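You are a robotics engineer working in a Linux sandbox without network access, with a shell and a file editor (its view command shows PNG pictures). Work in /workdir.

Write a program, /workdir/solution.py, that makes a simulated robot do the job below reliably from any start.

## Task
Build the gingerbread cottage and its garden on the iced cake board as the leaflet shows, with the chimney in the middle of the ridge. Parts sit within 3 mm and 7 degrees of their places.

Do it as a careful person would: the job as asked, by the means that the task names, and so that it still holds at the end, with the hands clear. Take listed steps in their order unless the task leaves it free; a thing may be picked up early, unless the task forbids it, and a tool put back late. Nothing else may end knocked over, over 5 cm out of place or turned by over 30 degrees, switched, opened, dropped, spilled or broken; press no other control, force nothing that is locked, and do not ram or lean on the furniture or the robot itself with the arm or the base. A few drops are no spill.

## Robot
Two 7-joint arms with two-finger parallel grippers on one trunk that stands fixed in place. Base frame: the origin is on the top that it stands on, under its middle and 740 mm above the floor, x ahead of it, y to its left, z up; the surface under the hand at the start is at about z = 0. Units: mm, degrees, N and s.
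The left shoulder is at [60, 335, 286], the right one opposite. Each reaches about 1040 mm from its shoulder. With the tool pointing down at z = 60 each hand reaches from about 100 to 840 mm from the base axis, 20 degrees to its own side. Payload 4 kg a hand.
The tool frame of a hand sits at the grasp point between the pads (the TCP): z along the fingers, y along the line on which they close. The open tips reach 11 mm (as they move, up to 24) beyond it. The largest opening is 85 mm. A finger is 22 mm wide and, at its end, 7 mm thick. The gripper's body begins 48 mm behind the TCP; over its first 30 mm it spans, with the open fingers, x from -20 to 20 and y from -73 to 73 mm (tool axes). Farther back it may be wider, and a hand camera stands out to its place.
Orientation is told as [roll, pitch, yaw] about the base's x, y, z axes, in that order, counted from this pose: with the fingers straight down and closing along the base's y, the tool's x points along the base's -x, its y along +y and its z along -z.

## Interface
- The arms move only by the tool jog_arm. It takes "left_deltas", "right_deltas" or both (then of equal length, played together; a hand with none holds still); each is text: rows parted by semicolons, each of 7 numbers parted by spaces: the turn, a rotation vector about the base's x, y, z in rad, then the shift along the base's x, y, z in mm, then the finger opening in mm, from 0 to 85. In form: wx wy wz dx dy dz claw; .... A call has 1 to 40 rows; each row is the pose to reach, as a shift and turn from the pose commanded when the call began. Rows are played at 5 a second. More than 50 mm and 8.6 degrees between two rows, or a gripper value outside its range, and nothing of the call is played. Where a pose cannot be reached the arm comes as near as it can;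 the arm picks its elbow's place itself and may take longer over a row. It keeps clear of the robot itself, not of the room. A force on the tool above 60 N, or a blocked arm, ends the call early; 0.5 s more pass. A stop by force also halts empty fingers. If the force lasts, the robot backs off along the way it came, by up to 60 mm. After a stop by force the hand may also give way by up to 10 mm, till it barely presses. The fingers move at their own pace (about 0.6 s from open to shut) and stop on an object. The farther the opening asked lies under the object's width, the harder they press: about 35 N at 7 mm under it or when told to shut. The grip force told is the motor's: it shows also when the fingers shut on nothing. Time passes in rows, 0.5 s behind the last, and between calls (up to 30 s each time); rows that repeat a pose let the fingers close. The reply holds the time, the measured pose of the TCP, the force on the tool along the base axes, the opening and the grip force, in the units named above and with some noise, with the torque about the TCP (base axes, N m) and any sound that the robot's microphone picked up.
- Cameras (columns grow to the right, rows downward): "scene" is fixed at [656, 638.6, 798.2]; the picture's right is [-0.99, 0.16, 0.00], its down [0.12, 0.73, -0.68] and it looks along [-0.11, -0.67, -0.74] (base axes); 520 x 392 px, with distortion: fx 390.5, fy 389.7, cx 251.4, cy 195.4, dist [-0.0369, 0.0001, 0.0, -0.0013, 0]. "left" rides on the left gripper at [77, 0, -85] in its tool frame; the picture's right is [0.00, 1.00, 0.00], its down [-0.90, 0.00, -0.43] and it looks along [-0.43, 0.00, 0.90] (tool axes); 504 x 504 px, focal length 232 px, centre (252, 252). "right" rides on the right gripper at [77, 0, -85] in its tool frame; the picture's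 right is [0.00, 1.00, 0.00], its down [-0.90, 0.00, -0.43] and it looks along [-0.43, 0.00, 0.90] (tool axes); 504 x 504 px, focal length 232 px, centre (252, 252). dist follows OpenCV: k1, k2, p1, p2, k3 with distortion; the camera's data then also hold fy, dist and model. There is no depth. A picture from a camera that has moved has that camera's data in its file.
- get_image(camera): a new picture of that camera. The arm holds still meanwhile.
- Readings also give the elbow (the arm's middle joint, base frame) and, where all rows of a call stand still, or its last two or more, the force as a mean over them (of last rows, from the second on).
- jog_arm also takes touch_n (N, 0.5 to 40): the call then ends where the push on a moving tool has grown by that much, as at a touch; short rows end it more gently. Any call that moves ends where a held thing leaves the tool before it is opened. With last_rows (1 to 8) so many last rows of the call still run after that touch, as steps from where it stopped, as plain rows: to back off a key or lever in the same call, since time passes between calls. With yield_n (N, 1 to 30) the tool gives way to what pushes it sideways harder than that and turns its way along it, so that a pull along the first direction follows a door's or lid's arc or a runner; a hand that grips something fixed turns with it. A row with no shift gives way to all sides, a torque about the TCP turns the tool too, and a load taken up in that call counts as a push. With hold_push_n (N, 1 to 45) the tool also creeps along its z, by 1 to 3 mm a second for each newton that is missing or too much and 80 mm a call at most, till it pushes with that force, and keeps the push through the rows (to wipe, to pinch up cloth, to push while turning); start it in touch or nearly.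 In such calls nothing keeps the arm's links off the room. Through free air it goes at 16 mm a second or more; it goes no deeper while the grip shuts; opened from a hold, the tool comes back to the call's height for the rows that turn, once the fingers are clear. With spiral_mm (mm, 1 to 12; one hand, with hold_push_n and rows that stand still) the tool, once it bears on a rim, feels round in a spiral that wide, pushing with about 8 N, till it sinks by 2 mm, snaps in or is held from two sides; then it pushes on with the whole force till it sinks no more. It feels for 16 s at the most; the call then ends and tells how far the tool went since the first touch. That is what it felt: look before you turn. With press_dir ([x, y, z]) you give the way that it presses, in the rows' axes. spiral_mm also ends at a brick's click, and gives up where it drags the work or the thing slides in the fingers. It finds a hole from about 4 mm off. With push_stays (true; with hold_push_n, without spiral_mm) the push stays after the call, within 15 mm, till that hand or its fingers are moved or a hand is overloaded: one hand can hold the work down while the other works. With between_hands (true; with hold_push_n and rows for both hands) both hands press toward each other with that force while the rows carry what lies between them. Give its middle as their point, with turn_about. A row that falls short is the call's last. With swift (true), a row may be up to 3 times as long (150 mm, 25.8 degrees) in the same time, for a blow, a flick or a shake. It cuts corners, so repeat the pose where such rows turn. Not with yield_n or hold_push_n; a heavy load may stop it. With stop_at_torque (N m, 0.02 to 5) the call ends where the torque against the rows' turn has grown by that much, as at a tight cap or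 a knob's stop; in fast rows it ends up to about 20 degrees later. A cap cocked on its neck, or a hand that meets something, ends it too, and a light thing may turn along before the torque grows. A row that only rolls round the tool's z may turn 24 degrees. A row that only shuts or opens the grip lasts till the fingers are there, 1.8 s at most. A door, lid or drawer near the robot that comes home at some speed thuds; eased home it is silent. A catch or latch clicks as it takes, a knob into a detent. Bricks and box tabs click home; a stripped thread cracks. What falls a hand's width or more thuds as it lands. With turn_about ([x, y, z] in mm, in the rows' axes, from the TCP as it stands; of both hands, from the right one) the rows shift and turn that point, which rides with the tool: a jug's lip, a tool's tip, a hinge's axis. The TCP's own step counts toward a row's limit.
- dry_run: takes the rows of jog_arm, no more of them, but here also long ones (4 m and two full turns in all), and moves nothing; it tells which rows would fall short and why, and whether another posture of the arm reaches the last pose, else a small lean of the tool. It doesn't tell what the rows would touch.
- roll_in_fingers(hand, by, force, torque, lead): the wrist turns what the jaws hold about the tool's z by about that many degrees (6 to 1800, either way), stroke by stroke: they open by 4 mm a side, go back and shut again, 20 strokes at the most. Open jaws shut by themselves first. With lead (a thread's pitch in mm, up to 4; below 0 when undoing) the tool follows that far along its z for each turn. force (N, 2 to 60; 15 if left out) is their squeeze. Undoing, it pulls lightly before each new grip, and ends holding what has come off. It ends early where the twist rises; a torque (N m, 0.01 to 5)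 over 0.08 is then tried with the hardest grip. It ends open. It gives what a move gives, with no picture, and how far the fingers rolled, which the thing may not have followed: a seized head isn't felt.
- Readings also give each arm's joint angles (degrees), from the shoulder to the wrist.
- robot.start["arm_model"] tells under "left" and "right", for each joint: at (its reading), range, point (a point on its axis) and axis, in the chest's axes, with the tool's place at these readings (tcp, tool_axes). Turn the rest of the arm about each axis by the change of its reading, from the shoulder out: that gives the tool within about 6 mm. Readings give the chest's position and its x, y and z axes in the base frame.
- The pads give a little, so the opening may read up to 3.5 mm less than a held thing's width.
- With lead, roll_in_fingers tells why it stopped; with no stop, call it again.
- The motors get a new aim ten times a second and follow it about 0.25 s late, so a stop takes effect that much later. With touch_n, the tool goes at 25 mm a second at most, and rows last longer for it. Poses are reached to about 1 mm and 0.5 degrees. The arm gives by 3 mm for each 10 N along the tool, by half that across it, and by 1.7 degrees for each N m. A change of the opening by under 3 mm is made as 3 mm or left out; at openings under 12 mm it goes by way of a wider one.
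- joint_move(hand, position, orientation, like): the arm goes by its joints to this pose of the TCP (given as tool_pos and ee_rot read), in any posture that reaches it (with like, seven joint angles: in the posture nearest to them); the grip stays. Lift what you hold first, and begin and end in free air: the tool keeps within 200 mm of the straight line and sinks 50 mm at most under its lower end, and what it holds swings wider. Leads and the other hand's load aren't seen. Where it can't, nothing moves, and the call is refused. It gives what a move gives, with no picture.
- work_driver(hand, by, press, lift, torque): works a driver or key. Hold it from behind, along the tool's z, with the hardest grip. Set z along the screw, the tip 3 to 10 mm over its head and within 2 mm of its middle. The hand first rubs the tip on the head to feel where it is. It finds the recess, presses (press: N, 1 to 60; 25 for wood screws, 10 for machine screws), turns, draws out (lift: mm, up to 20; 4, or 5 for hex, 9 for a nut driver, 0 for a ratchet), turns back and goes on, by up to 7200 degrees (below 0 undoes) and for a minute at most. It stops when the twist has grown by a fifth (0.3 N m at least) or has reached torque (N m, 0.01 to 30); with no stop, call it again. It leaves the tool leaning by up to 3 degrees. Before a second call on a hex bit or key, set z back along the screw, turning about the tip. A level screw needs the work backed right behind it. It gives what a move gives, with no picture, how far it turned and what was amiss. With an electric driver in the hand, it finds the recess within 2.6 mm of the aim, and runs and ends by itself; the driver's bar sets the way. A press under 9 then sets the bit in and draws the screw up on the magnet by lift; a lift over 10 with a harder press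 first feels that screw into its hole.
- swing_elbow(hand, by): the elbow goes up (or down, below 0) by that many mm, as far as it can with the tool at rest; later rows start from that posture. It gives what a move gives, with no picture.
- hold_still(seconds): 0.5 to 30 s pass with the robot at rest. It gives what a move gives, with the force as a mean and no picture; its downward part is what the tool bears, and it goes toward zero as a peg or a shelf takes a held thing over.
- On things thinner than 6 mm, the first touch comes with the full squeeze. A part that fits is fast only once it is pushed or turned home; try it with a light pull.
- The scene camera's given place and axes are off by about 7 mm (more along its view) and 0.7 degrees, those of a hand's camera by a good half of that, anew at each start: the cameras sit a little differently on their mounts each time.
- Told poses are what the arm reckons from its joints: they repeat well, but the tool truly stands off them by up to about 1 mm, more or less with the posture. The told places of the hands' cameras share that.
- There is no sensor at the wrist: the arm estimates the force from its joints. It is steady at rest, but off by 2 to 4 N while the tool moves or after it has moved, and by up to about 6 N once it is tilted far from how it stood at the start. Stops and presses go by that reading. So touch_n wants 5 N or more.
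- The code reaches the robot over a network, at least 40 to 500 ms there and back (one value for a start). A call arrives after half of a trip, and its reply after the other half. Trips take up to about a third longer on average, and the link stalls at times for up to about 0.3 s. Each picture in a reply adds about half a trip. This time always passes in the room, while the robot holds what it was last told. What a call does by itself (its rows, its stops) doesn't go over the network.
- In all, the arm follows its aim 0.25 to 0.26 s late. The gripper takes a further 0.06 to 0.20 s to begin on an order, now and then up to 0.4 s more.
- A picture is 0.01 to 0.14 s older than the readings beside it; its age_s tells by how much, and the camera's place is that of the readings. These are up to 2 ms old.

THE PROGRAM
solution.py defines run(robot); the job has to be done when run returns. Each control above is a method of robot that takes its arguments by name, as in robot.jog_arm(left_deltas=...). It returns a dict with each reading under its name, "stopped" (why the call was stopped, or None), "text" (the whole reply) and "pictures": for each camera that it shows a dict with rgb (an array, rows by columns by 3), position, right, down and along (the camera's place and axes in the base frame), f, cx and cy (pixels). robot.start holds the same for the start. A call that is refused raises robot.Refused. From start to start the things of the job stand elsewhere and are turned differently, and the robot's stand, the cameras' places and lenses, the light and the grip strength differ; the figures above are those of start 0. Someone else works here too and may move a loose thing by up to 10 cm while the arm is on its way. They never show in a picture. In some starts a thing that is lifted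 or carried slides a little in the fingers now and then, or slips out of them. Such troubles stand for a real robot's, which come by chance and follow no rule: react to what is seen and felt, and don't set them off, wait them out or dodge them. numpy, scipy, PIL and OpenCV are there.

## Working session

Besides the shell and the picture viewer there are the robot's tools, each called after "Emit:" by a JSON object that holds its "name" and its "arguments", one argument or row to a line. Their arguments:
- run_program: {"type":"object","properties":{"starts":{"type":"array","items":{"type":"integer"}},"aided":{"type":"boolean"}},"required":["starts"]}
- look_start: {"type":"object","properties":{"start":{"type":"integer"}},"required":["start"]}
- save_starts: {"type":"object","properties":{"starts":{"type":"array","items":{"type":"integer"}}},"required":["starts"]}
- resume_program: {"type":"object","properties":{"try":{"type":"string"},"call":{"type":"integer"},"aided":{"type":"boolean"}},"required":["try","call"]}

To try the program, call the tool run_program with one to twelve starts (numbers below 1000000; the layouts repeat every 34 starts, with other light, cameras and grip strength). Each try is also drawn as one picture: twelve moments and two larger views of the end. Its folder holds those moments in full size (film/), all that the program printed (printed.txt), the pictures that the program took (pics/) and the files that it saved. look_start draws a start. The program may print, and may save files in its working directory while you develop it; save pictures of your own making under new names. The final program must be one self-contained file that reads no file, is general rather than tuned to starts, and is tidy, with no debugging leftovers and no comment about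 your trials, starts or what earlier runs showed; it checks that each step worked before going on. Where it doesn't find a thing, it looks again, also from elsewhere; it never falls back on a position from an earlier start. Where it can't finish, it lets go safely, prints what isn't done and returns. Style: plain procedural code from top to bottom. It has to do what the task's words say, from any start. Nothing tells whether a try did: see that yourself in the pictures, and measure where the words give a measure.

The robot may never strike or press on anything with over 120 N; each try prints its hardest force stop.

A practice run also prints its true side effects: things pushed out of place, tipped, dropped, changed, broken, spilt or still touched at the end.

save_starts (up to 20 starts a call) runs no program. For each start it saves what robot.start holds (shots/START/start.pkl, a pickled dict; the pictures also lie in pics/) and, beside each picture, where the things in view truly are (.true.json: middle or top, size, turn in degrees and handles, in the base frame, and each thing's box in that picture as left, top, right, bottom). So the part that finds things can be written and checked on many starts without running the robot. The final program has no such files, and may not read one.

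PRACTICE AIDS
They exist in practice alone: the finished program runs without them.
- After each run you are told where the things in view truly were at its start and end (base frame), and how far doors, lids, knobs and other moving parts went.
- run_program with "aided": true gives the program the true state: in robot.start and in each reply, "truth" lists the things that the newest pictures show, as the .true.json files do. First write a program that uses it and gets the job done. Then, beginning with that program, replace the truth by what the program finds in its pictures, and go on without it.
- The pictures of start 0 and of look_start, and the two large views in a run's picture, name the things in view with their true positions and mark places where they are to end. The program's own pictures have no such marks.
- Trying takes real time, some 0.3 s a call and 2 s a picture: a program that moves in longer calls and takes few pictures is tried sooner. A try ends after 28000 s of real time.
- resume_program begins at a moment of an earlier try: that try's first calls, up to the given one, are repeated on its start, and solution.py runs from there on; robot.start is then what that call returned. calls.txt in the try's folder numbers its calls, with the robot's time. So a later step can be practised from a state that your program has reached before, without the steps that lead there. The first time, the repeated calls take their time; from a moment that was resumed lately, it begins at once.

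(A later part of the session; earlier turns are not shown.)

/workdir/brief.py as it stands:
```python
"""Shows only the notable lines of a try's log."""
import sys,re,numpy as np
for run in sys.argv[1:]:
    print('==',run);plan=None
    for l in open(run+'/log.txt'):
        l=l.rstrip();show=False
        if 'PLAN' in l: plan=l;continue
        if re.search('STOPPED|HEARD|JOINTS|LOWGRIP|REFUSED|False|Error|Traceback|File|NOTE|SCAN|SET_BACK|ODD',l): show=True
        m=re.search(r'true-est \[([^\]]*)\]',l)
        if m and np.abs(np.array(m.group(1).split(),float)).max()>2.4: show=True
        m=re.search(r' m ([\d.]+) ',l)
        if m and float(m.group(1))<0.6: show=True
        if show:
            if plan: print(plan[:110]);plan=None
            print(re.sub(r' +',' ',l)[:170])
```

Emit:
{"name": "run_program", "arguments": {
  "starts": [24,28,21,23,25,26,27,32,33,15],
  "aided": true
}}

```text
start 24: the program ran to its end; ended at 824 s after 353 calls; force stops 0; side effects: none; picture: runs/018_start24/film.png
truly, at the start (base frame, mm): iced cake board middle [509.0, -52.0, 20.0], turned 89.0 degrees; gingerbread side wall middle [509.0, -297.0, 38.0], turned 89.0 degrees; gingerbread side wall middle [519.0, 193.0, 38.0], turned 89.0 degrees; gingerbread door gable middle [379.0, -294.0, 66.0], turned 89.0 degrees; gingerbread window gable middle [389.0, 196.0, 66.0], turned 89.0 degrees; gingerbread roof slab middle [444.0, -296.0, 53.0], turned 89.0 degrees; gingerbread roof slab middle [454.0, 194.0, 53.0], turned 89.0 degrees; gingerbread lower tree half middle [583.0, 162.0, 42.0], turned 89.0 degrees; gingerbread upper tree half middle [585.0, 257.0, 52.0], turned 89.0 degrees; gingerbread tall sunflower middle [573.0, -398.0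, 56.0], turned 89.0 degrees; gingerbread short sunflower middle [574.0, -328.0, 41.0], turned 89.0 degrees; gingerbread short sunflower middle [575.0, -258.0, 41.0], turned 89.0 degrees; gingerbread cat middle [638.0, -374.0, 36.0], turned 89.0 degrees; gingerbread fence middle [640.0, -279.0, 25.0], turned 89.0 degrees; gingerbread fence middle [648.0, 171.0, 25.0], turned 89.0 degrees; gingerbread chimney middle [614.0, 396.0, 16.0], turned 118.0 degrees
truly, at the end (base frame, mm): iced cake board middle [509.0, -52.0, 20.0], turned 89.0 degrees; gingerbread side wall middle [465.0, -11.0, 52.0], turned -1.0 degrees; gingerbread side wall middle [464.0, -91.0, 52.0], turned 179.0 degrees; gingerbread door gable middle [509.0, -52.0, 80.0], turned 89.0 degrees; gingerbread window gable middle [420.0, -51.0, 80.0], turned 89.0 degrees; gingerbread roof slab middle [466.0, -17.0, 108.0], turned 179.0 degrees; gingerbread roof slab middle [464.0, -85.0, 108.0], turned -1.0 degrees; gingerbread lower tree half middle [452.0, 58.0, 56.0], turned -91.0 degrees; gingerbread upper tree half middle [452.0, 58.0, 66.0], turned 179.0 degrees; gingerbread tall sunflower middle [427.0, -162.0, 70.0], turned -91.0 degrees; gingerbread short sunflower middle [507.0, -163.0, 55.0], turned 89.0 degrees; gingerbread short sunflower middle [541.0, 60.0, 55.0], turned 89.0 degrees; gingerbread cat middle [559.0, -101.0, 50.0], turned 89.0 degrees; gingerbread fence middle [606.0, -139.0, 39.0], turned 89.0 degrees; gingerbread fence middle [609.0, 31.0, 39.0], turned 89.0 degrees; gingerbread chimney middle [465.0, -51.0, 155.0], turned -91.0 degrees

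start 28: the program ran to its end; ended at 766 s after 361 calls; force stops 0; side effects: none; picture: runs/018_start28/film.png
truly, at the start (base frame, mm): iced cake board middle [538.0, -44.0, 20.0], turned -171.0 degrees; gingerbread side wall middle [508.0, -299.0, 38.0], turned 90.0 degrees; gingerbread side wall middle [508.0, 191.0, 38.0], turned 90.0 degrees; gingerbread door gable middle [378.0, -299.0, 66.0], turned 90.0 degrees; gingerbread window gable middle [378.0, 191.0, 66.0], turned 90.0 degrees; gingerbread roof slab middle [443.0, -299.0, 53.0], turned 90.0 degrees; gingerbread roof slab middle [443.0, 191.0, 53.0], turned 90.0 degrees; gingerbread lower tree half middle [573.0, 161.0, 42.0], turned 90.0 degrees; gingerbread upper tree half middle [573.0, 256.0, 52.0], turned 90.0 degrees; gingerbread tall sunflower middle [573.0, -399.0, 56.0], turned 90.0 degrees; gingerbread short sunflower middle [573.0, -329.0, 41.0], turned 90.0 degrees; gingerbread short sunflower middle [573.0, -259.0, 41.0], turned 90.0 degrees; gingerbread cat middle [638.0, -374.0, 36.0], turned 90.0 degrees; gingerbread fence middle [638.0, -279.0, 25.0], turned 90.0 degrees; gingerbread fence middle [638.0, 171.0, 25.0], turned 90.0 degrees; gingerbread chimney middle [680.0, 394.0, 16.0], turned 80.0 degrees
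truly, at the end (base frame, mm): iced cake board middle [538.0, -44.0, 20.0], turned -171.0 degrees; gingerbread side wall middle [505.0, -95.0, 52.0], turned -82.0 degrees; gingerbread side wall middle [584.0, -83.0, 52.0], turned 98.0 degrees; gingerbread door gable middle [539.0, -45.0, 80.0], turned 9.0 degrees; gingerbread window gable middle [551.0, -132.0, 80.0], turned 9.0 degrees; gingerbread roof slab middle [512.0, -94.0, 108.0], turned -82.0 degrees; gingerbread roof slab middle [578.0, -83.0, 108.0], turned 98.0 degrees; gingerbread lower tree half middle [440.0, -121.0, 56.0], turned 9.0 degrees; gingerbread upper tree half middle [441.0, -121.0, 66.0], turned 100.0 degrees; gingerbread tall sunflower middle [661.0, -106.0, 70.0], turned -171.0 degrees; gingerbread short sunflower middle [649.0, -27.0, 55.0], turned -171.0 degrees; gingerbread short sunflower middle [423.0, -32.0, 55.0], turned -171.0 degrees; gingerbread cat middle [578.0, 13.0, 50.0], turned -171.0 degrees; gingerbread fence middle [607.0, 66.0, 39.0], turned -171.0 degrees; gingerbread fence middle [439.0, 39.0, 39.0], turned -171.0 degrees; gingerbread chimney middle [545.0, -89.0, 155.0], turned 8.0 degrees

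start 21: the program ran to its end; ended at 779 s after 364 calls; force stops 0; side effects: none; picture: runs/018_start21/film.png
truly, at the start (base frame, mm): iced cake board middle [501.0, -82.0, 20.0], turned 89.0 degrees; gingerbread side wall middle [502.0, -327.0, 38.0], turned 89.0 degrees; gingerbread side wall middle [510.0, 163.0, 38.0], turned 89.0 degrees; gingerbread door gable middle [372.0, -325.0, 66.0], turned 89.0 degrees; gingerbread window gable middle [380.0, 165.0, 66.0], turned 89.0 degrees; gingerbread roof slab middle [437.0, -326.0, 53.0], turned 89.0 degrees; gingerbread roof slab middle [445.0, 164.0, 53.0], turned 89.0 degrees; gingerbread lower tree half middle [574.0, 131.0, 42.0], turned 89.0 degrees; gingerbread upper tree half middle [576.0, 226.0, 52.0], turned 89.0 degrees; gingerbread tall sunflower middle [565.0, -428.0, 56.0], turned 89.0 degrees; gingerbread short sunflower middle [566.0, -358.0, 41.0], turned 89.0 degrees; gingerbread short sunflower middle [568.0, -288.0, 41.0], turned 89.0 degrees; gingerbread cat middle [631.0, -405.0, 36.0], turned 89.0 degrees; gingerbread fence middle [632.0, -310.0, 25.0], turned 89.0 degrees; gingerbread fence middle [639.0, 140.0, 25.0], turned 89.0 degrees; gingerbread chimney middle [670.0, 321.0, 29.0], turned -29.0 degrees
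truly, at the end (base frame, mm): iced cake board middle [501.0, -82.0, 20.0], turned 89.0 degrees; gingerbread side wall middle [456.0, -42.0, 52.0], turned -1.0 degrees; gingerbread side wall middle [456.0, -122.0, 52.0], turned 179.0 degrees; gingerbread door gable middle [500.0, -83.0, 80.0], turned 90.0 degrees; gingerbread window gable middle [412.0, -81.0, 80.0], turned 90.0 degrees; gingerbread roof slab middle [456.0, -48.0, 108.0], turned 179.0 degrees; gingerbread roof slab middle [457.0, -116.0, 108.0], turned -1.0 degrees; gingerbread lower tree half middle [443.0, 27.0, 56.0], turned -91.0 degrees; gingerbread upper tree half middle [443.0, 27.0, 66.0], turned 179.0 degrees; gingerbread tall sunflower middle [420.0, -193.0, 70.0], turned -91.0 degrees; gingerbread short sunflower middle [499.0, -195.0, 55.0], turned 89.0 degrees; gingerbread short sunflower middle [533.0, 29.0, 55.0], turned 89.0 degrees; gingerbread cat middle [551.0, -131.0, 50.0], turned 89.0 degrees; gingerbread fence middle [598.0, -169.0, 39.0], turned 89.0 degrees; gingerbread fence middle [600.0, 1.0, 39.0], turned 89.0 degrees; gingerbread chimney middle [457.0, -82.0, 155.0], turned -91.0 degrees

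start 23: the program ran to its end; ended at 656 s after 338 calls; force stops 0; side effects: none; picture: runs/018_start23/film.png
truly, at the start (base frame, mm): iced cake board middle [504.0, 21.0, 20.0], turned 89.0 degrees; gingerbread side wall middle [504.0, -224.0, 38.0], turned 89.0 degrees; gingerbread side wall middle [514.0, 266.0, 38.0], turned 89.0 degrees; gingerbread door gable middle [374.0, -222.0, 66.0], turned 89.0 degrees; gingerbread window gable middle [384.0, 268.0, 66.0], turned 89.0 degrees; gingerbread roof slab middle [439.0, -223.0, 53.0], turned 89.0 degrees; gingerbread roof slab middle [449.0, 267.0, 53.0], turned 89.0 degrees; gingerbread lower tree half middle [578.0, 235.0, 42.0], turned 89.0 degrees; gingerbread upper tree half middle [580.0, 330.0, 52.0], turned 89.0 degrees; gingerbread tall sunflower middle [568.0, -325.0, 56.0], turned 89.0 degrees; gingerbread short sunflower middle [569.0, -255.0, 41.0], turned 89.0 degrees; gingerbread short sunflower middle [570.0, -185.0, 41.0], turned 89.0 degrees; gingerbread cat middle [633.0, -302.0, 36.0], turned 89.0 degrees; gingerbread fence middle [635.0, -207.0, 25.0], turned 89.0 degrees; gingerbread fence middle [644.0, 243.0, 25.0], turned 89.0 degrees; gingerbread chimney middle [651.0, 422.0, 29.0], turned -2.0 degrees
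truly, at the end (base frame, mm): iced cake board middle [504.0, 21.0, 20.0], turned 89.0 degrees; gingerbread side wall middle [460.0, 62.0, 52.0], turned -1.0 degrees; gingerbread side wall middle [459.0, -18.0, 52.0], turned 179.0 degrees; gingerbread door gable middle [503.0, 21.0, 80.0], turned 89.0 degrees; gingerbread window gable middle [416.0, 22.0, 80.0], turned 89.0 degrees; gingerbread roof slab middle [460.0, 55.0, 108.0], turned 179.0 degrees; gingerbread roof slab middle [459.0, -13.0, 108.0], turned -1.0 degrees; gingerbread upper tree half middle [447.0, 129.0, 66.0], turned 179.0 degrees; gingerbread tall sunflower middle [422.0, -89.0, 70.0], turned 89.0 degrees; gingerbread short sunflower middle [502.0, -91.0, 55.0], turned 89.0 degrees; gingerbread short sunflower middle [537.0, 133.0, 55.0], turned -91.0 degrees; gingerbread cat middle [553.0, -28.0, 50.0], turned 89.0 degrees; gingerbread fence middle [600.0, -66.0, 39.0], turned 89.0 degrees; gingerbread fence middle [604.0, 104.0, 39.0], turned 89.0 degrees; gingerbread chimney middle [460.0, 21.0, 155.0], turned -91.0 degrees; sponge middle [365.0, 705.0, 156.0]

start 25: the program ran to its end; ended at 769 s after 378 calls; force stops 0; side effects: none; picture: runs/018_start25/film.png
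truly, at the start (base frame, mm): iced cake board middle [492.0, -67.0, 20.0], turned 90.0 degrees; gingerbread side wall middle [497.0, -312.0, 38.0], turned 90.0 degrees; gingerbread side wall middle [498.0, 178.0, 38.0], turned 90.0 degrees; gingerbread door gable middle [367.0, -312.0, 66.0], turned 90.0 degrees; gingerbread window gable middle [368.0, 178.0, 66.0], turned 90.0 degrees; gingerbread roof slab middle [432.0, -312.0, 53.0], turned 90.0 degrees; gingerbread roof slab middle [433.0, 178.0, 53.0], turned 90.0 degrees; gingerbread lower tree half middle [563.0, 148.0, 42.0], turned 90.0 degrees; gingerbread upper tree half middle [563.0, 243.0, 52.0], turned 90.0 degrees; gingerbread tall sunflower middle [562.0, -412.0, 56.0], turned 90.0 degrees; gingerbread short sunflower middle [562.0, -342.0, 41.0], turned 90.0 degrees; gingerbread short sunflower middle [562.0, -272.0, 41.0], turned 90.0 degrees; gingerbread cat middle [627.0, -387.0, 36.0], turned 90.0 degrees; gingerbread fence middle [627.0, -292.0, 25.0], turned 90.0 degrees; gingerbread fence middle [628.0, 158.0, 25.0], turned 90.0 degrees; gingerbread chimney middle [649.0, -4.0, 29.0], turned -51.0 degrees
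truly, at the end (base frame, mm): iced cake board middle [492.0, -67.0, 20.0], turned 90.0 degrees; gingerbread side wall middle [448.0, -27.0, 52.0], turned 0.0 degrees; gingerbread side wall middle [448.0, -107.0, 52.0], turned 0.0 degrees; gingerbread door gable middle [492.0, -68.0, 80.0], turned 90.0 degrees; gingerbread window gable middle [404.0, -67.0, 80.0], turned 90.0 degrees; gingerbread roof slab middle [447.0, -33.0, 108.0], turned 179.0 degrees; gingerbread roof slab middle [449.0, -101.0, 108.0], turned -1.0 degrees; gingerbread lower tree half middle [433.0, 41.0, 56.0], turned -90.0 degrees; gingerbread upper tree half middle [433.0, 41.0, 66.0], turned -180.0 degrees; gingerbread tall sunflower middle [412.0, -178.0, 70.0], turned -90.0 degrees; gingerbread short sunflower middle [493.0, -179.0, 55.0], turned 90.0 degrees; gingerbread short sunflower middle [523.0, 46.0, 55.0], turned 90.0 degrees; gingerbread cat middle [542.0, -115.0, 50.0], turned 90.0 degrees; gingerbread fence middle [591.0, -152.0, 39.0], turned 90.0 degrees; gingerbread fence middle [590.0, 18.0, 39.0], turned 90.0 degrees; gingerbread chimney middle [449.0, -67.0, 155.0], turned 89.0 degrees

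start 26: the program ran to its end; ended at 688 s after 350 calls; force stops 0; side effects: none; picture: runs/018_start26/film.png
truly, at the start (base frame, mm): iced cake board middle [510.0, 27.0, 20.0], turned 89.0 degrees; gingerbread side wall middle [509.0, -218.0, 38.0], turned 89.0 degrees; gingerbread side wall middle [521.0, 272.0, 38.0], turned 89.0 degrees; gingerbread door gable middle [379.0, -215.0, 66.0], turned 89.0 degrees; gingerbread window gable middle [391.0, 275.0, 66.0], turned 89.0 degrees; gingerbread roof slab middle [444.0, -216.0, 53.0], turned 89.0 degrees; gingerbread roof slab middle [456.0, 273.0, 53.0], turned 89.0 degrees; gingerbread lower tree half middle [585.0, 240.0, 42.0], turned 89.0 degrees; gingerbread upper tree half middle [587.0, 335.0, 52.0], turned 89.0 degrees; gingerbread tall sunflower middle [572.0, -320.0, 56.0], turned 89.0 degrees; gingerbread short sunflower middle [573.0, -250.0, 41.0], turned 89.0 degrees; gingerbread short sunflower middle [575.0, -180.0, 41.0], turned 89.0 degrees; gingerbread cat middle [637.0, -296.0, 36.0], turned 89.0 degrees; gingerbread fence middle [640.0, -201.0, 25.0], turned 89.0 degrees; gingerbread fence middle [650.0, 249.0, 25.0], turned 89.0 degrees; gingerbread chimney middle [684.0, 157.0, 29.0], turned -55.0 degrees
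truly, at the end (base frame, mm): iced cake board middle [510.0, 27.0, 20.0], turned 89.0 degrees; gingerbread side wall middle [466.0, 68.0, 52.0], turned -1.0 degrees; gingerbread side wall middle [464.0, -12.0, 52.0], turned 179.0 degrees; gingerbread door gable middle [509.0, 27.0, 80.0], turned 89.0 degrees; gingerbread window gable middle [421.0, 29.0, 80.0], turned 89.0 degrees; gingerbread roof slab middle [466.0, 62.0, 108.0], turned 179.0 degrees; gingerbread roof slab middle [464.0, -6.0, 108.0], turned -1.0 degrees; gingerbread lower tree half middle [453.0, 136.0, 56.0], turned -91.0 degrees; gingerbread upper tree half middle [453.0, 136.0, 66.0], turned 179.0 degrees; gingerbread tall sunflower middle [428.0, -83.0, 70.0], turned -91.0 degrees; gingerbread short sunflower middle [508.0, -85.0, 55.0], turned 89.0 degrees; gingerbread short sunflower middle [543.0, 138.0, 55.0], turned -91.0 degrees; gingerbread cat middle [559.0, -23.0, 50.0], turned 89.0 degrees; gingerbread fence middle [606.0, -60.0, 39.0], turned 89.0 degrees; gingerbread fence middle [610.0, 110.0, 39.0], turned 89.0 degrees; gingerbread chimney middle [466.0, 28.0, 155.0], turned -91.0 degrees

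start 27: the program ran to its end; ended at 720 s after 354 calls; force stops 0; side effects: none; picture: runs/018_start27/film.png
truly, at the start (base frame, mm): iced cake board middle [506.0, 16.0, 20.0], turned 90.0 degrees; gingerbread side wall middle [513.0, -229.0, 38.0], turned 90.0 degrees; gingerbread side wall middle [509.0, 261.0, 38.0], turned 90.0 degrees; gingerbread door gable middle [383.0, -229.0, 66.0], turned 90.0 degrees; gingerbread window gable middle [379.0, 261.0, 66.0], turned 90.0 degrees; gingerbread roof slab middle [448.0, -229.0, 53.0], turned 90.0 degrees; gingerbread roof slab middle [444.0, 261.0, 53.0], turned 90.0 degrees; gingerbread lower tree half middle [574.0, 232.0, 42.0], turned 90.0 degrees; gingerbread upper tree half middle [574.0, 327.0, 52.0], turned 90.0 degrees; gingerbread tall sunflower middle [579.0, -328.0, 56.0], turned 90.0 degrees; gingerbread short sunflower middle [578.0, -258.0, 41.0], turned 90.0 degrees; gingerbread short sunflower middle [578.0, -188.0, 41.0], turned 90.0 degrees; gingerbread cat middle [643.0, -303.0, 36.0], turned 90.0 degrees; gingerbread fence middle [643.0, -208.0, 25.0], turned 90.0 degrees; gingerbread fence middle [639.0, 242.0, 25.0], turned 90.0 degrees; gingerbread chimney middle [668.0, 57.0, 29.0], turned -8.0 degrees
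truly, at the end (base frame, mm): iced cake board middle [506.0, 16.0, 20.0], turned 90.0 degrees; gingerbread side wall middle [461.0, 56.0, 52.0], turned 0.0 degrees; gingerbread side wall middle [461.0, -24.0, 52.0], turned -180.0 degrees; gingerbread door gable middle [505.0, 17.0, 80.0], turned 90.0 degrees; gingerbread window gable middle [417.0, 16.0, 80.0], turned 90.0 degrees; gingerbread roof slab middle [461.0, 50.0, 108.0], turned -180.0 degrees; gingerbread roof slab middle [461.0, -18.0, 108.0], turned 0.0 degrees; gingerbread lower tree half middle [446.0, 123.0, 56.0], turned -89.0 degrees; gingerbread upper tree half middle [446.0, 124.0, 66.0], turned -179.0 degrees; gingerbread tall sunflower middle [426.0, -97.0, 70.0], turned -90.0 degrees; gingerbread short sunflower middle [507.0, -95.0, 55.0], turned 90.0 degrees; gingerbread short sunflower middle [535.0, 129.0, 55.0], turned -89.0 degrees; gingerbread cat middle [556.0, -31.0, 50.0], turned 91.0 degrees; gingerbread fence middle [605.0, -68.0, 39.0], turned 91.0 degrees; gingerbread fence middle [604.0, 102.0, 39.0], turned 90.0 degrees; gingerbread chimney middle [461.0, 16.0, 155.0], turned -90.0 degrees

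start 32: the program ran to its end; ended at 670 s after 344 calls; force stops 0; side effects: none; picture: runs/018_start32/film.png
truly, at the start (base frame, mm): iced cake board middle [510.0, -72.0, 20.0], turned 91.0 degrees; gingerbread side wall middle [521.0, -317.0, 38.0], turned 91.0 degrees; gingerbread side wall middle [510.0, 173.0, 38.0], turned 91.0 degrees; gingerbread door gable middle [391.0, -320.0, 66.0], turned 91.0 degrees; gingerbread window gable middle [380.0, 170.0, 66.0], turned 91.0 degrees; gingerbread roof slab middle [456.0, -318.0, 53.0], turned 91.0 degrees; gingerbread roof slab middle [445.0, 171.0, 53.0], turned 91.0 degrees; gingerbread lower tree half middle [575.0, 144.0, 42.0], turned 91.0 degrees; gingerbread upper tree half middle [573.0, 239.0, 52.0], turned 91.0 degrees; gingerbread tall sunflower middle [588.0, -416.0, 56.0], turned 91.0 degrees; gingerbread short sunflower middle [586.0, -346.0, 41.0], turned 91.0 degrees; gingerbread short sunflower middle [585.0, -276.0, 41.0], turned 91.0 degrees; gingerbread cat middle [652.0, -389.0, 36.0], turned 91.0 degrees; gingerbread fence middle [650.0, -294.0, 25.0], turned 91.0 degrees; gingerbread fence middle [640.0, 156.0, 25.0], turned 91.0 degrees; gingerbread chimney middle [609.0, 311.0, 29.0], turned 142.0 degrees
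truly, at the end (base frame, mm): iced cake board middle [510.0, -72.0, 20.0], turned 91.0 degrees; gingerbread side wall middle [465.0, -34.0, 52.0], turned 1.0 degrees; gingerbread side wall middle [467.0, -114.0, 52.0], turned -179.0 degrees; gingerbread door gable middle [510.0, -72.0, 80.0], turned 91.0 degrees; gingerbread window gable middle [422.0, -74.0, 80.0], turned 91.0 degrees; gingerbread roof slab middle [465.0, -40.0, 108.0], turned -179.0 degrees; gingerbread roof slab middle [467.0, -107.0, 108.0], turned 1.0 degrees; gingerbread lower tree half middle [448.0, 34.0, 56.0], turned -89.0 degrees; gingerbread upper tree half middle [448.0, 35.0, 66.0], turned -179.0 degrees; gingerbread tall sunflower middle [433.0, -187.0, 70.0], turned -89.0 degrees; gingerbread short sunflower middle [513.0, -184.0, 55.0], turned 91.0 degrees; gingerbread short sunflower middle [538.0, 41.0, 55.0], turned 91.0 degrees; gingerbread cat middle [561.0, -119.0, 50.0], turned 91.0 degrees; gingerbread fence middle [610.0, -155.0, 39.0], turned 91.0 degrees; gingerbread fence middle [607.0, 15.0, 39.0], turned 91.0 degrees; gingerbread chimney middle [465.0, -73.0, 155.0], turned 91.0 degrees

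start 33: the program ran to its end; ended at 751 s after 377 calls; force stops 0; side effects: none; picture: runs/018_start33/film.png
truly, at the start (base frame, mm): iced cake board middle [452.0, 31.0, 20.0], turned 89.0 degrees; gingerbread side wall middle [454.0, -214.0, 38.0], turned 89.0 degrees; gingerbread side wall middle [460.0, 276.0, 38.0], turned 89.0 degrees; gingerbread door gable middle [324.0, -213.0, 66.0], turned 89.0 degrees; gingerbread window gable middle [330.0, 277.0, 66.0], turned 89.0 degrees; gingerbread roof slab middle [389.0, -214.0, 53.0], turned 89.0 degrees; gingerbread roof slab middle [395.0, 276.0, 53.0], turned 89.0 degrees; gingerbread lower tree half middle [525.0, 245.0, 42.0], turned 89.0 degrees; gingerbread upper tree half middle [526.0, 340.0, 52.0], turned 89.0 degrees; gingerbread tall sunflower middle [518.0, -315.0, 56.0], turned 89.0 degrees; gingerbread short sunflower middle [519.0, -245.0, 41.0], turned 89.0 degrees; gingerbread short sunflower middle [520.0, -175.0, 41.0], turned 89.0 degrees; gingerbread cat middle [583.0, -291.0, 36.0], turned 89.0 degrees; gingerbread fence middle [585.0, -196.0, 25.0], turned 89.0 degrees; gingerbread fence middle [590.0, 254.0, 25.0], turned 89.0 degrees; gingerbread chimney middle [626.0, 206.0, 29.0], turned 154.0 degrees
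truly, at the end (base frame, mm): iced cake board middle [452.0, 31.0, 20.0], turned 89.0 degrees; gingerbread side wall middle [408.0, 71.0, 52.0], turned 178.0 degrees; gingerbread side wall middle [408.0, -9.0, 52.0], turned 178.0 degrees; gingerbread door gable middle [452.0, 29.0, 80.0], turned 90.0 degrees; gingerbread window gable middle [363.0, 32.0, 80.0], turned 90.0 degrees; gingerbread roof slab middle [407.0, 65.0, 108.0], turned 178.0 degrees; gingerbread roof slab middle [408.0, -3.0, 108.0], turned -2.0 degrees; gingerbread lower tree half middle [394.0, 139.0, 56.0], turned -91.0 degrees; gingerbread upper tree half middle [394.0, 140.0, 66.0], turned 179.0 degrees; gingerbread tall sunflower middle [371.0, -80.0, 70.0], turned 90.0 degrees; gingerbread short sunflower middle [451.0, -81.0, 55.0], turned 90.0 degrees; gingerbread short sunflower middle [484.0, 142.0, 55.0], turned -91.0 degrees; gingerbread cat middle [502.0, -18.0, 50.0], turned 90.0 degrees; gingerbread fence middle [549.0, -55.0, 39.0], turned 89.0 degrees; gingerbread fence middle [551.0, 115.0, 39.0], turned 89.0 degrees; gingerbread chimney middle [409.0, 31.0, 155.0], turned 88.0 degrees

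start 15: the program ran to its end; ended at 785 s after 386 calls; force stops 0; side effects: none; picture: runs/018_start15/film.png
truly, at the start (base frame, mm): iced cake board middle [548.0, 124.0, 20.0], turned -171.0 degrees; gingerbread side wall middle [517.0, -138.0, 38.0], turned 92.0 degrees; gingerbread side wall middle [502.0, 351.0, 38.0], turned 92.0 degrees; gingerbread door gable middle [387.0, -142.0, 66.0], turned 92.0 degrees; gingerbread window gable middle [372.0, 347.0, 66.0], turned 92.0 degrees; gingerbread roof slab middle [452.0, -140.0, 53.0], turned 92.0 degrees; gingerbread roof slab middle [437.0, 349.0, 53.0], turned 92.0 degrees; gingerbread lower tree half middle [568.0, 323.0, 42.0], turned 92.0 degrees; gingerbread upper tree half middle [565.0, 418.0, 52.0], turned 92.0 degrees; gingerbread tall sunflower middle [585.0, -236.0, 56.0], turned 92.0 degrees; gingerbread short sunflower middle [583.0, -166.0, 41.0], turned 92.0 degrees; gingerbread short sunflower middle [581.0, -96.0, 41.0], turned 92.0 degrees; gingerbread cat middle [650.0, -209.0, 36.0], turned 92.0 degrees; gingerbread fence middle [647.0, -114.0, 25.0], turned 92.0 degrees; gingerbread fence middle [633.0, 335.0, 25.0], turned 92.0 degrees; gingerbread chimney middle [708.0, 342.0, 16.0], turned -139.0 degrees
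truly, at the end (base frame, mm): iced cake board middle [548.0, 124.0, 20.0], turned -171.0 degrees; gingerbread side wall middle [517.0, 73.0, 52.0], turned 99.0 degrees; gingerbread side wall middle [596.0, 86.0, 52.0], turned 99.0 degrees; gingerbread door gable middle [550.0, 123.0, 80.0], turned -170.0 degrees; gingerbread window gable middle [564.0, 37.0, 80.0], turned -171.0 degrees; gingerbread roof slab middle [523.0, 75.0, 108.0], turned -81.0 degrees; gingerbread roof slab middle [590.0, 85.0, 108.0], turned 99.0 degrees; gingerbread lower tree half middle [452.0, 46.0, 56.0], turned 9.0 degrees; gingerbread upper tree half middle [452.0, 46.0, 66.0], turned 100.0 degrees; gingerbread tall sunflower middle [672.0, 63.0, 70.0], turned 10.0 degrees; gingerbread short sunflower middle [434.0, 135.0, 55.0], turned 9.0 degrees; gingerbread short sunflower middle [659.0, 142.0, 55.0], turned 10.0 degrees; gingerbread cat middle [587.0, 181.0, 50.0], turned -171.0 degrees; gingerbread fence middle [448.0, 206.0, 39.0], turned -170.0 degrees; gingerbread fence middle [616.0, 234.0, 39.0], turned -171.0 degrees; gingerbread chimney middle [557.0, 79.0, 155.0], turned -171.0 degrees
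```

```bash
cd /workdir && python3 check.py runs/018_start* && python3 brief.py runs/018_start* | cut -c1-170 | head -150
```

```text
runs/018_start15 OK  | worst 2.3 mm (window gable), yaw 1, tilt 0 383 END real 988
runs/018_start21 OK  | worst 1.9 mm (roof slab), yaw 1, tilt 1 361 END real 945
runs/018_start23 BAD lower tree half: unseen  | worst 1.5 mm (upper tree half), yaw 0, tilt 0 335 END real 784
runs/018_start24 OK  | worst 1.5 mm (roof slab), yaw 0, tilt 0 350 END real 975
runs/018_start25 OK  | worst 2.1 mm (chimney), yaw 1, tilt 0 375 END real 923
runs/018_start26 OK  | worst 1.2 mm (cat), yaw 0, tilt 0 347 END real 834
runs/018_start27 OK  | worst 1.4 mm (short sunflower), yaw 1, tilt 0 351 END real 847
runs/018_start28 OK  | worst 1.1 mm (lower tree half), yaw 1, tilt 0 358 END real 914
runs/018_start32 OK  | worst 2.0 mm (tall sunflower), yaw 0, tilt 0 341 END real 783
runs/018_start33 OK  | worst 2.3 mm (door gable), yaw 1, tilt 0 374 END real 907
== runs/018_start15
19 fit 4 v 5 board m 0.51 [ 8.55 0.62 3.32 0.17 -0.5 -0.18]
21 fit 6 v 6 board m 0.14 [ 1.2 3.1 -9.18 0.17 2.05 -0.59]
23 fit 8 v 7 board m 0.16 [-7.04 2.65 -3.42 0.21 -2.57 0.9 ]
25 fit 10 v 8 board m 0.21 [ 6.33 4.08 2.13 -0.76 0.1 0.1 ]
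109 PLAN roof slab ('left', 'board', 'tilt 0 w 7.0 cost 2') t 245.1 real 245
118 fit 60 v 36 board m 0.54 [ 0.6 -0.2 0.12 0.28 0.03 0.02]
118 fit 61 v 36 board m 0.55 [-1.36 0.16 0.16 0.29 0.02 -0.98]
118 SCAN roof slab gain 4.5 [-0. 1. 0.]
118 fit 64 v 36 door gable m 0.43 [-0.34 0.32 -0.07 -0.19 0.01 0.62] true-est [0.9 0.5 0.5] yaw -1 tilt 0
120 fit 66 v 37 board m 0.58 [ 0.24 -0.12 0.06 0.26 -0.01 -0. ]
120 fit 67 v 37 board m 0.59 [-1.72 0.23 0.09 0.26 -0.02 -1. ]
120 fit 69 v 37 door gable m 0.43 [-0.37 0.15 -0.06 -0.12 0.01 0.63] true-est [0.8 0.8 0.6] yaw -1 tilt 0
123 fit 71 v 38 board m 0.59 [-0.08 0.38 0.34 0.26 -0.03 0.04]
123 fit 72 v 38 board m 0.59 [-0.08 0.39 0.34 0.26 -0.03 0.04]
123 fit 74 v 38 door gable m 0.45 [-0.9 -0.06 -0.05 -0.08 -0.04 -0.01] true-est [1.4 0.7 0.3] yaw -0 tilt 0
125 fit 79 v 39 door gable m 0.54 [-0.86 -0.25 -0.03 -0.02 -0.03 -0.21] true-est [1.4 1.1 0.4] yaw -0 tilt 0
131 PLAN roof slab ('left', 'board', 'tilt 0 w 7.0 cost 17') t 283.4 real 294
142 fit 89 v 43 window gable m 0.22 [ 0.07 -0.17 -0.02 0.1 -0.01 0.21] true-est [1.4 0.2 0.7] yaw -0 tilt 0
145 fit 93 v 44 window gable m 0.56 [ 0.32 -0.1 -0.02 0.02 -0. 0.05] true-est [ 0.9 -0.1 1.1] yaw -0 tilt 0
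155 fit 100 v 47 board m 0.00 [ 0. -0. 0. -0. -0. -0.]
155 fit 101 v 47 board m 0.00 [ 0. 0. 0. 0. 0. -0.]
155 fit 103 v 47 chimney m 0.50 [ 1.17 -0.13 -0.2 0.02 0.14 4.42] true-est [-0.6 -1.1 -0.7] yaw -3 tilt 88
157 PLAN chimney ('left', 'rack', 'tilt 90 w 24 cost 46') t 342.7 real 377
173 SCAN chimney gain 9.3 [-2. 3. -1.]
173 fit 112 v 52 chimney m 0.90 [ 0.33 0.09 -0.61 0.01 -0.46 -0.1 ] true-est [-3.1 0.1 1.7] yaw 68 tilt 89
173 watch True slid [ 1.82 -0.42 -2.32 -0.2 1.81 0.57] off [ 1.2 0.56 -2.15 -0.13 1.79 0.46] aside 0.0 true-est [-3.1 0.1 1.7] yaw 68 tilt 89 F 2.8
175 PLAN chimney ('left', 'board', 'tilt 45 w 24 cost 21') t 379.8 real 421
192 SCAN chimney gain 4.7 [-2. -5. -1.]
192 fit 117 v 55 chimney m 0.72 [ 1.04 -0.08 0.96 -0.06 0.04 -0.04] true-est [ 1.3 -0.6 -3.6] yaw 1 tilt 1
192 watch True slid [-2. -0.11 4.02 -0.23 0.95 0.07] off [-1.47 0.21 20.77 -0.25 0.97 -0.06] aside 0.0 true-est [ 1.3 -0.6 -3.6] yaw 1 tilt 1 F 2.5
194 fit 119 v 56 chimney m 0.84 [ 0.12 0.02 0.31 -0.05 -0.03 -0.03] true-est [ 1.1 -0.9 -3.9] yaw 0 tilt 1
194 watch True slid [-1.9 -0.15 3.71 -0.28 0.98 0.11] off [-0.18 -0.22 18.22 0.01 0.24 -0.01] aside -0.0 true-est [ 1.1 -0.9 -3.9] yaw 0 tilt 1 F 2.4
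197 SCAN chimney gain 6.5 [ 0. 0. -3.]
219 PLAN upper tree half ('left', 'board', 'tilt 0 w 7.0 cost 15') t 466.3 real 537
235 fit 143 v 69 board m 0.57 [-0.02 -0.39 -0.1 -0.07 -0.12 -0.16]
235 fit 144 v 69 board m 0.56 [ 3.88 -1.11 -0.11 -0.08 -0.13 -1.16]
== runs/018_start21
7 fit 0 v 1 board m 0.19 [-2.09 -2.57 -4.83 -0.82 0.69 1.96]
29 PLAN wall ('left', 'board', 'tilt 0 w 7.0 cost 2') t 100.7 real 79
43 SCAN wall gain 15.4 [-1. -1. 3.]
44 LOWER False
53 SET_BACK None
53 PUT False
133 PLAN roof slab ('left', 'board', 'tilt 0 w 7.0 cost 2') t 312.1 real 333
137 SCAN roof slab gain 3.8 [-0. -1. -0.]
155 PLAN roof slab ('right', 'board', 'tilt 0 w 7.0 cost 11') t 359.4 real 394
169 SCAN roof slab gain 3.6 [ 0. 1. -1.]
177 SCAN roof slab gain 2.7 [ 0. -1. -0.]
181 fit 104 v 53 chimney m 0.58 [ 1.45 0.45 -0.14 -0.01 -0.01 -1.23] true-est [ -10.3 -466.9 113.8] yaw 57 tilt 0
297 PLAN cat ('right', 'board', 'tilt 0 w 26 cost 1') t 661.0 real 781
299 SCAN cat gain 3.2 [-1. -2. 0.]
341 PLAN fence ('left', 'board', 'tilt 0 w 7.0 cost 10') t 736.2 real 891
355 SCAN fence gain 3.4 [ 3. -10. -5.]
== runs/018_start23
7 fit 0 v 1 board m 0.12 [-2.18 3.82 3.61 -0.05 -0.39 0.28]
9 fit 2 v 2 board m 0.25 [-3.49 -3.65 -5.55 2.04 -1.67 -0.71]
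109 PLAN roof slab ('left', 'board', 'tilt 0 w 7.0 cost 3') t 232.2 real 230
118 SCAN roof slab gain 6.7 [-0. 1. 0.]
129 PLAN roof slab ('right', 'board', 'tilt 0 w 7.0 cost 11') t 272.6 real 279
140 SCAN roof slab gain 2.6 [ 0. 1. -0.]
140 fit 79 v 42 door gable m 0.43 [ 0.02 -0.05 -0.01 -0.02 -0. -0.2 ] true-est [ 0.5 -0.5 0.1] yaw -0 tilt 0
140 fit 80 v 42 window gable m 0.44 [ 0.13 -0.62 -0.02 -0.36 -0. -0.13] true-est [-0.5 -0.8 0.4] yaw -0 tilt 0
142 fit 84 v 43 door gable m 0.53 [-0.03 -0.12 -0.01 -0.03 -0. -0.33] true-est [ 0.6 -0.1 0.7] yaw 0 tilt 0
145 fit 89 v 44 door gable m 0.25 [ 0.01 0.01 -0. 0. -0. -0.03] true-est [ 0.5 -0.4 0.1] yaw 0 tilt 0
147 fit 93 v 45 door gable m 0.27 [ 0.08 0. -0.01 -0. 0. -0.02] true-est [ 0.2 -0.4 0.1] yaw 0 tilt 0
157 fit 97 v 47 board m 0.00 [ 0. 0. 0. 0. 0. -0.]
157 fit 98 v 47 board m 0.01 [ 0.14 1.2 -0.02 -0.01 0. 0.21]
159 PLAN chimney ('left', 'board', 'tilt 0 w 24 cost 2') t 334.0 real 354
181 SCAN chimney gain 2.4 [-0. 1. -0.]
201 PLAN upper tree half ('left', 'board', 'tilt 12 w 7.0 cost 17') t 413.2 real 466
213 SCAN upper tree half gain 3.1 [-0. 3. -1.]
275 PLAN cat ('right', 'board', 'tilt 0 w 26 cost 1') t 552.2 real 651
291 fit 166 v 84 cat m 0.48 [-0.07 0.01 -0.11 0.21 0.09 -0. ] true-est [-0.1 -0.5 0.3] yaw 0 tilt 0
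315 PLAN fence ('left', 'board', 'tilt 0 w 7.0 cost 9') t 617.6 real 738
329 fit 184 v 94 fence m 0.59 [-0.03 -0.14 -0.1 -0.08 0.01 -0.03] true-est [0.3 0.1 0.4] yaw -0 tilt 0
== runs/018_start24
3 JOINTS right [121.0, -32.7, 74.6, 103.9, 31.5, 86.4, 128.8]
7 fit 0 v 1 board m 0.17 [4.1 3.08 6.03 0.5 0.29 1.33]
9 fit 2 v 2 board m 0.35 [-0.32 -6.04 2.06 3.35 -1.01 -0.17]
109 PLAN roof slab ('left', 'board', 'tilt 0 w 7.0 cost 2') t 265.9 real 260
111 SCAN roof slab gain 4.7 [ 0. -2. 0.]
123 fit 70 v 38 window gable m 0.57 [-0.1 0.01 -0. 0.06 0.02 -0.01] true-est [-0.9 -0.1 1. ] yaw 0 tilt 0
129 PLAN roof slab ('right', 'board', 'tilt 0 w 7.0 cost 11') t 311.1 real 314
133 SCAN roof slab gain 3.0 [ 0. -1. 0.]
143 fit 83 v 43 window gable m 0.54 [ 0.2 0.05 -0.02 -0.01 0. 0.04] true-est [-0.5 1.2 0.4] yaw -0 tilt 0
145 fit 87 v 44 window gable m 0.44 [ 0.02 0.14 -0. -0.03 0.01 0.03] true-est [-0.5 1. 0.6] yaw -0 tilt 0
151 SCAN roof slab gain 2.7 [ 0. -1. -0.]
155 fit 90 v 46 board m 0.00 [ 0. -0. 0. 0. 0. -0.]
155 fit 91 v 46 board m 0.01 [-1.12 1.31 -0.02 -0.01 -0.01 0.19]
157 fit 94 v 47 rack m 0.00 [-0. 0. 0. -0. 0. -0.]
157 fit 95 v 47 rack m 0.00 [ 0.3 -0.5 0.01 0.01 -0. -0.36]
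157 PLAN chimney ('left', 'rack', 'tilt 90 w 24 cost 47') t 384.8 real 407
159 fit 97 v 48 rack m 0.00 [0. 0. 0. 0. 0. 0.]
159 fit 98 v 48 rack m 0.00 [ 0.29 -0.49 0.01 0.01 -0. -0.35]
268 PLAN short sunflower ('right', 'board', 'tilt 0 w 7.0 cost 2') t 653.6 real 731
281 fit 156 v 81 board m 0.06 [ 0.26 2.3 -0. -0.01 -0. -0.23]
288 PLAN cat ('right', 'board', 'tilt 0 w 26 cost 1') t 696.7 real 790
304 fit 168 v 87 cat m 0.46 [-0.32 0.08 -0.3 -0.91 0.04 0.03] true-est [0.1 0.8 0.2] yaw -0 tilt 0
330 PLAN fence ('left', 'board', 'tilt 0 w 7.0 cost 9') t 776.5 real 910
344 fit 186 v 97 fence m 0.53 [ 0.12 0.06 -0.14 0.12 0.04 0.03] true-est [-1.1 -0.6 0.5] yaw 0 tilt 0
== runs/018_start25
9 fit 1 v 2 board m 0.11 [ 2.09 4.1 2.81 -0.09 0.53 0.01]
31 PLAN wall ('left', 'board', 'tilt 0 w 7.0 cost 2') t 98.5 real 79
33 SCAN wall gain 2.6 [-0. 1. 0.]
49 PLAN wall ('right', 'board', 'tilt 0 w 7.0 cost 5') t 133.9 real 119
63 fit 25 v 18 wall m 0.50 [-0.17 0.09 0.21 -0.19 0.08 -0.14] true-est [-0.4 0.2 1.6] yaw 0 tilt 3
63 SCAN wall gain 21.0 [-1. 0. 3.]
64 LOWER False
73 SET_BACK None
73 PUT False
73 PLAN wall ('right', 'board', 'tilt 0 w 7.0 cost 2') t 184.2 real 179
85 SCAN wall gain 2.4 [ 0. 1. -1.]
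137 PLAN roof slab ('left', 'board', 'tilt 0 w 7.0 cost 2') t 303.4 real 321
141 SCAN roof slab gain 2.1 [ 0. -1. 0.]
154 SCAN roof slab gain 3.2 [ 0. 1. -0.]
157 SCAN roof slab gain 3.4 [ 0. 1. -0.]
167 PLAN roof slab ('right', 'board', 'tilt 0 w 7.0 cost 11') t 364.7 real 398
171 SCAN roof slab gain 2.6 [ 0. -1. 0.]
183 fit 99 v 51 window gable m 0.48 [ 0.03 0.16 -0. -0.03 0.01 0.05] true-est [-0.3 0.1 0.6] yaw -0 tilt 0
189 SCAN roof slab gain 7.9 [-0. -1. 0.]
311 PLAN cat ('right', 'board', 'tilt 0 w 26 cost 1') t 658.8 real 769
324 fit 172 v 90 cat m 0.45 [-0.64 0.15 -0.51 0.34 0.08 -0.03] true-est [ 0.8 0.9 -0.3] yaw -0 tilt 0
327 fit 174 v 91 cat m 0.36 [-0.03 -0.03 -0.16 -0.5 0.04 0.02] true-est [ 0.4 0.6 -0.1] yaw -0 tilt 1
327 watch False slid [ 0.13 0.57 0.51 -0.08 -0.34 0.04] off [-0.13 0.06 0.97 0.32 -0.07 0.18] aside 0.0 true-est [0.3 0.6 0.1] yaw -0 tilt 1 F 2.9
351 PLAN fence ('left', 'board', 'tilt 0 w 7.0 cost 9') t 724.3 real 865
369 fit 192 v 101 fence m 0.28 [ 0.08 -0.02 0.05 -0.03 0.02 -0.03] true-est [-0.9 1.1 -0. ] yaw -0 tilt 0
369 watch False slid [ 0. -0.14 -0.1 -0.07 -0.07 -0.03] off [ 0.03 0.48 0.48 0.1 0.22 -0.07] aside 0.0 true-est [-1. 1.1 -0.1] yaw 0 tilt 0 F 3.3
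== runs/018_start26
21 fit 5 v 6 board m 0.20 [-1.99 3.31 6.2 0.38 0.25 0.04]
109 PLAN roof slab ('left', 'board', 'tilt 0 w 7.0 cost 3') t 230.8 real 236
111 SCAN roof slab gain 4.3 [ 0. -2. 0.]
133 PLAN roof slab ('right', 'board', 'tilt 0 w 7.0 cost 11') t 275.8 real 293
159 fit 89 v 46 board m 0.00 [ 0. 0. 0. -0. -0. 0.]
159 fit 90 v 46 board m 0.01 [-2.96 2.2 -0.03 -0.02 -0.02 0.31]
159 fit 92 v 46 chimney m 0.11 [-1.21 0.99 -0.12 -0. 0.01 0.71] true-est [ 0.2 8.2 10.1] yaw 28 tilt 0
183 PLAN lower tree half ('left', 'board', 'tilt 0 w 7.0 cost 2') t 381.6 real 425
185 SCAN lower tree half gain 3.2 [ 0. 1. -0.]
241 PLAN short sunflower ('right', 'board', 'tilt 0 w 7.0 cost 2') t 501.7 real 582
243 SCAN short sunflower gain 3.2 [-0. 1. 0.]
261 PLAN short sunflower ('right', 'board', 'tilt 0 w 7.0 cost 4') t 536.8 real 630
276 SCAN short sunflower gain 2.3 [ 1. -2. 0.]
279 SCAN short sunflower gain 2.2 [ 3. -6. -2.]
== runs/018_start27
7 fit 0 v 1 board m 0.16 [-3.32 2.37 -1.49 -0.25 -0.41 0.37]
137 PLAN roof slab ('right', 'board', 'tilt 0 w 7.0 cost 11') t 292.7 real 302
165 SCAN roof slab gain 2.5 [ 0. -1. 0.]
193 PLAN lower tree half ('left', 'board', 'tilt 0 w 7.0 cost 2') t 416.4 real 447
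213 SCAN lower tree half gain 2.3 [ 0. 1. -0.]
213 PLAN upper tree half ('left', 'board', 'tilt 0 w 7.0 cost 17') t 457.9 real 509
```

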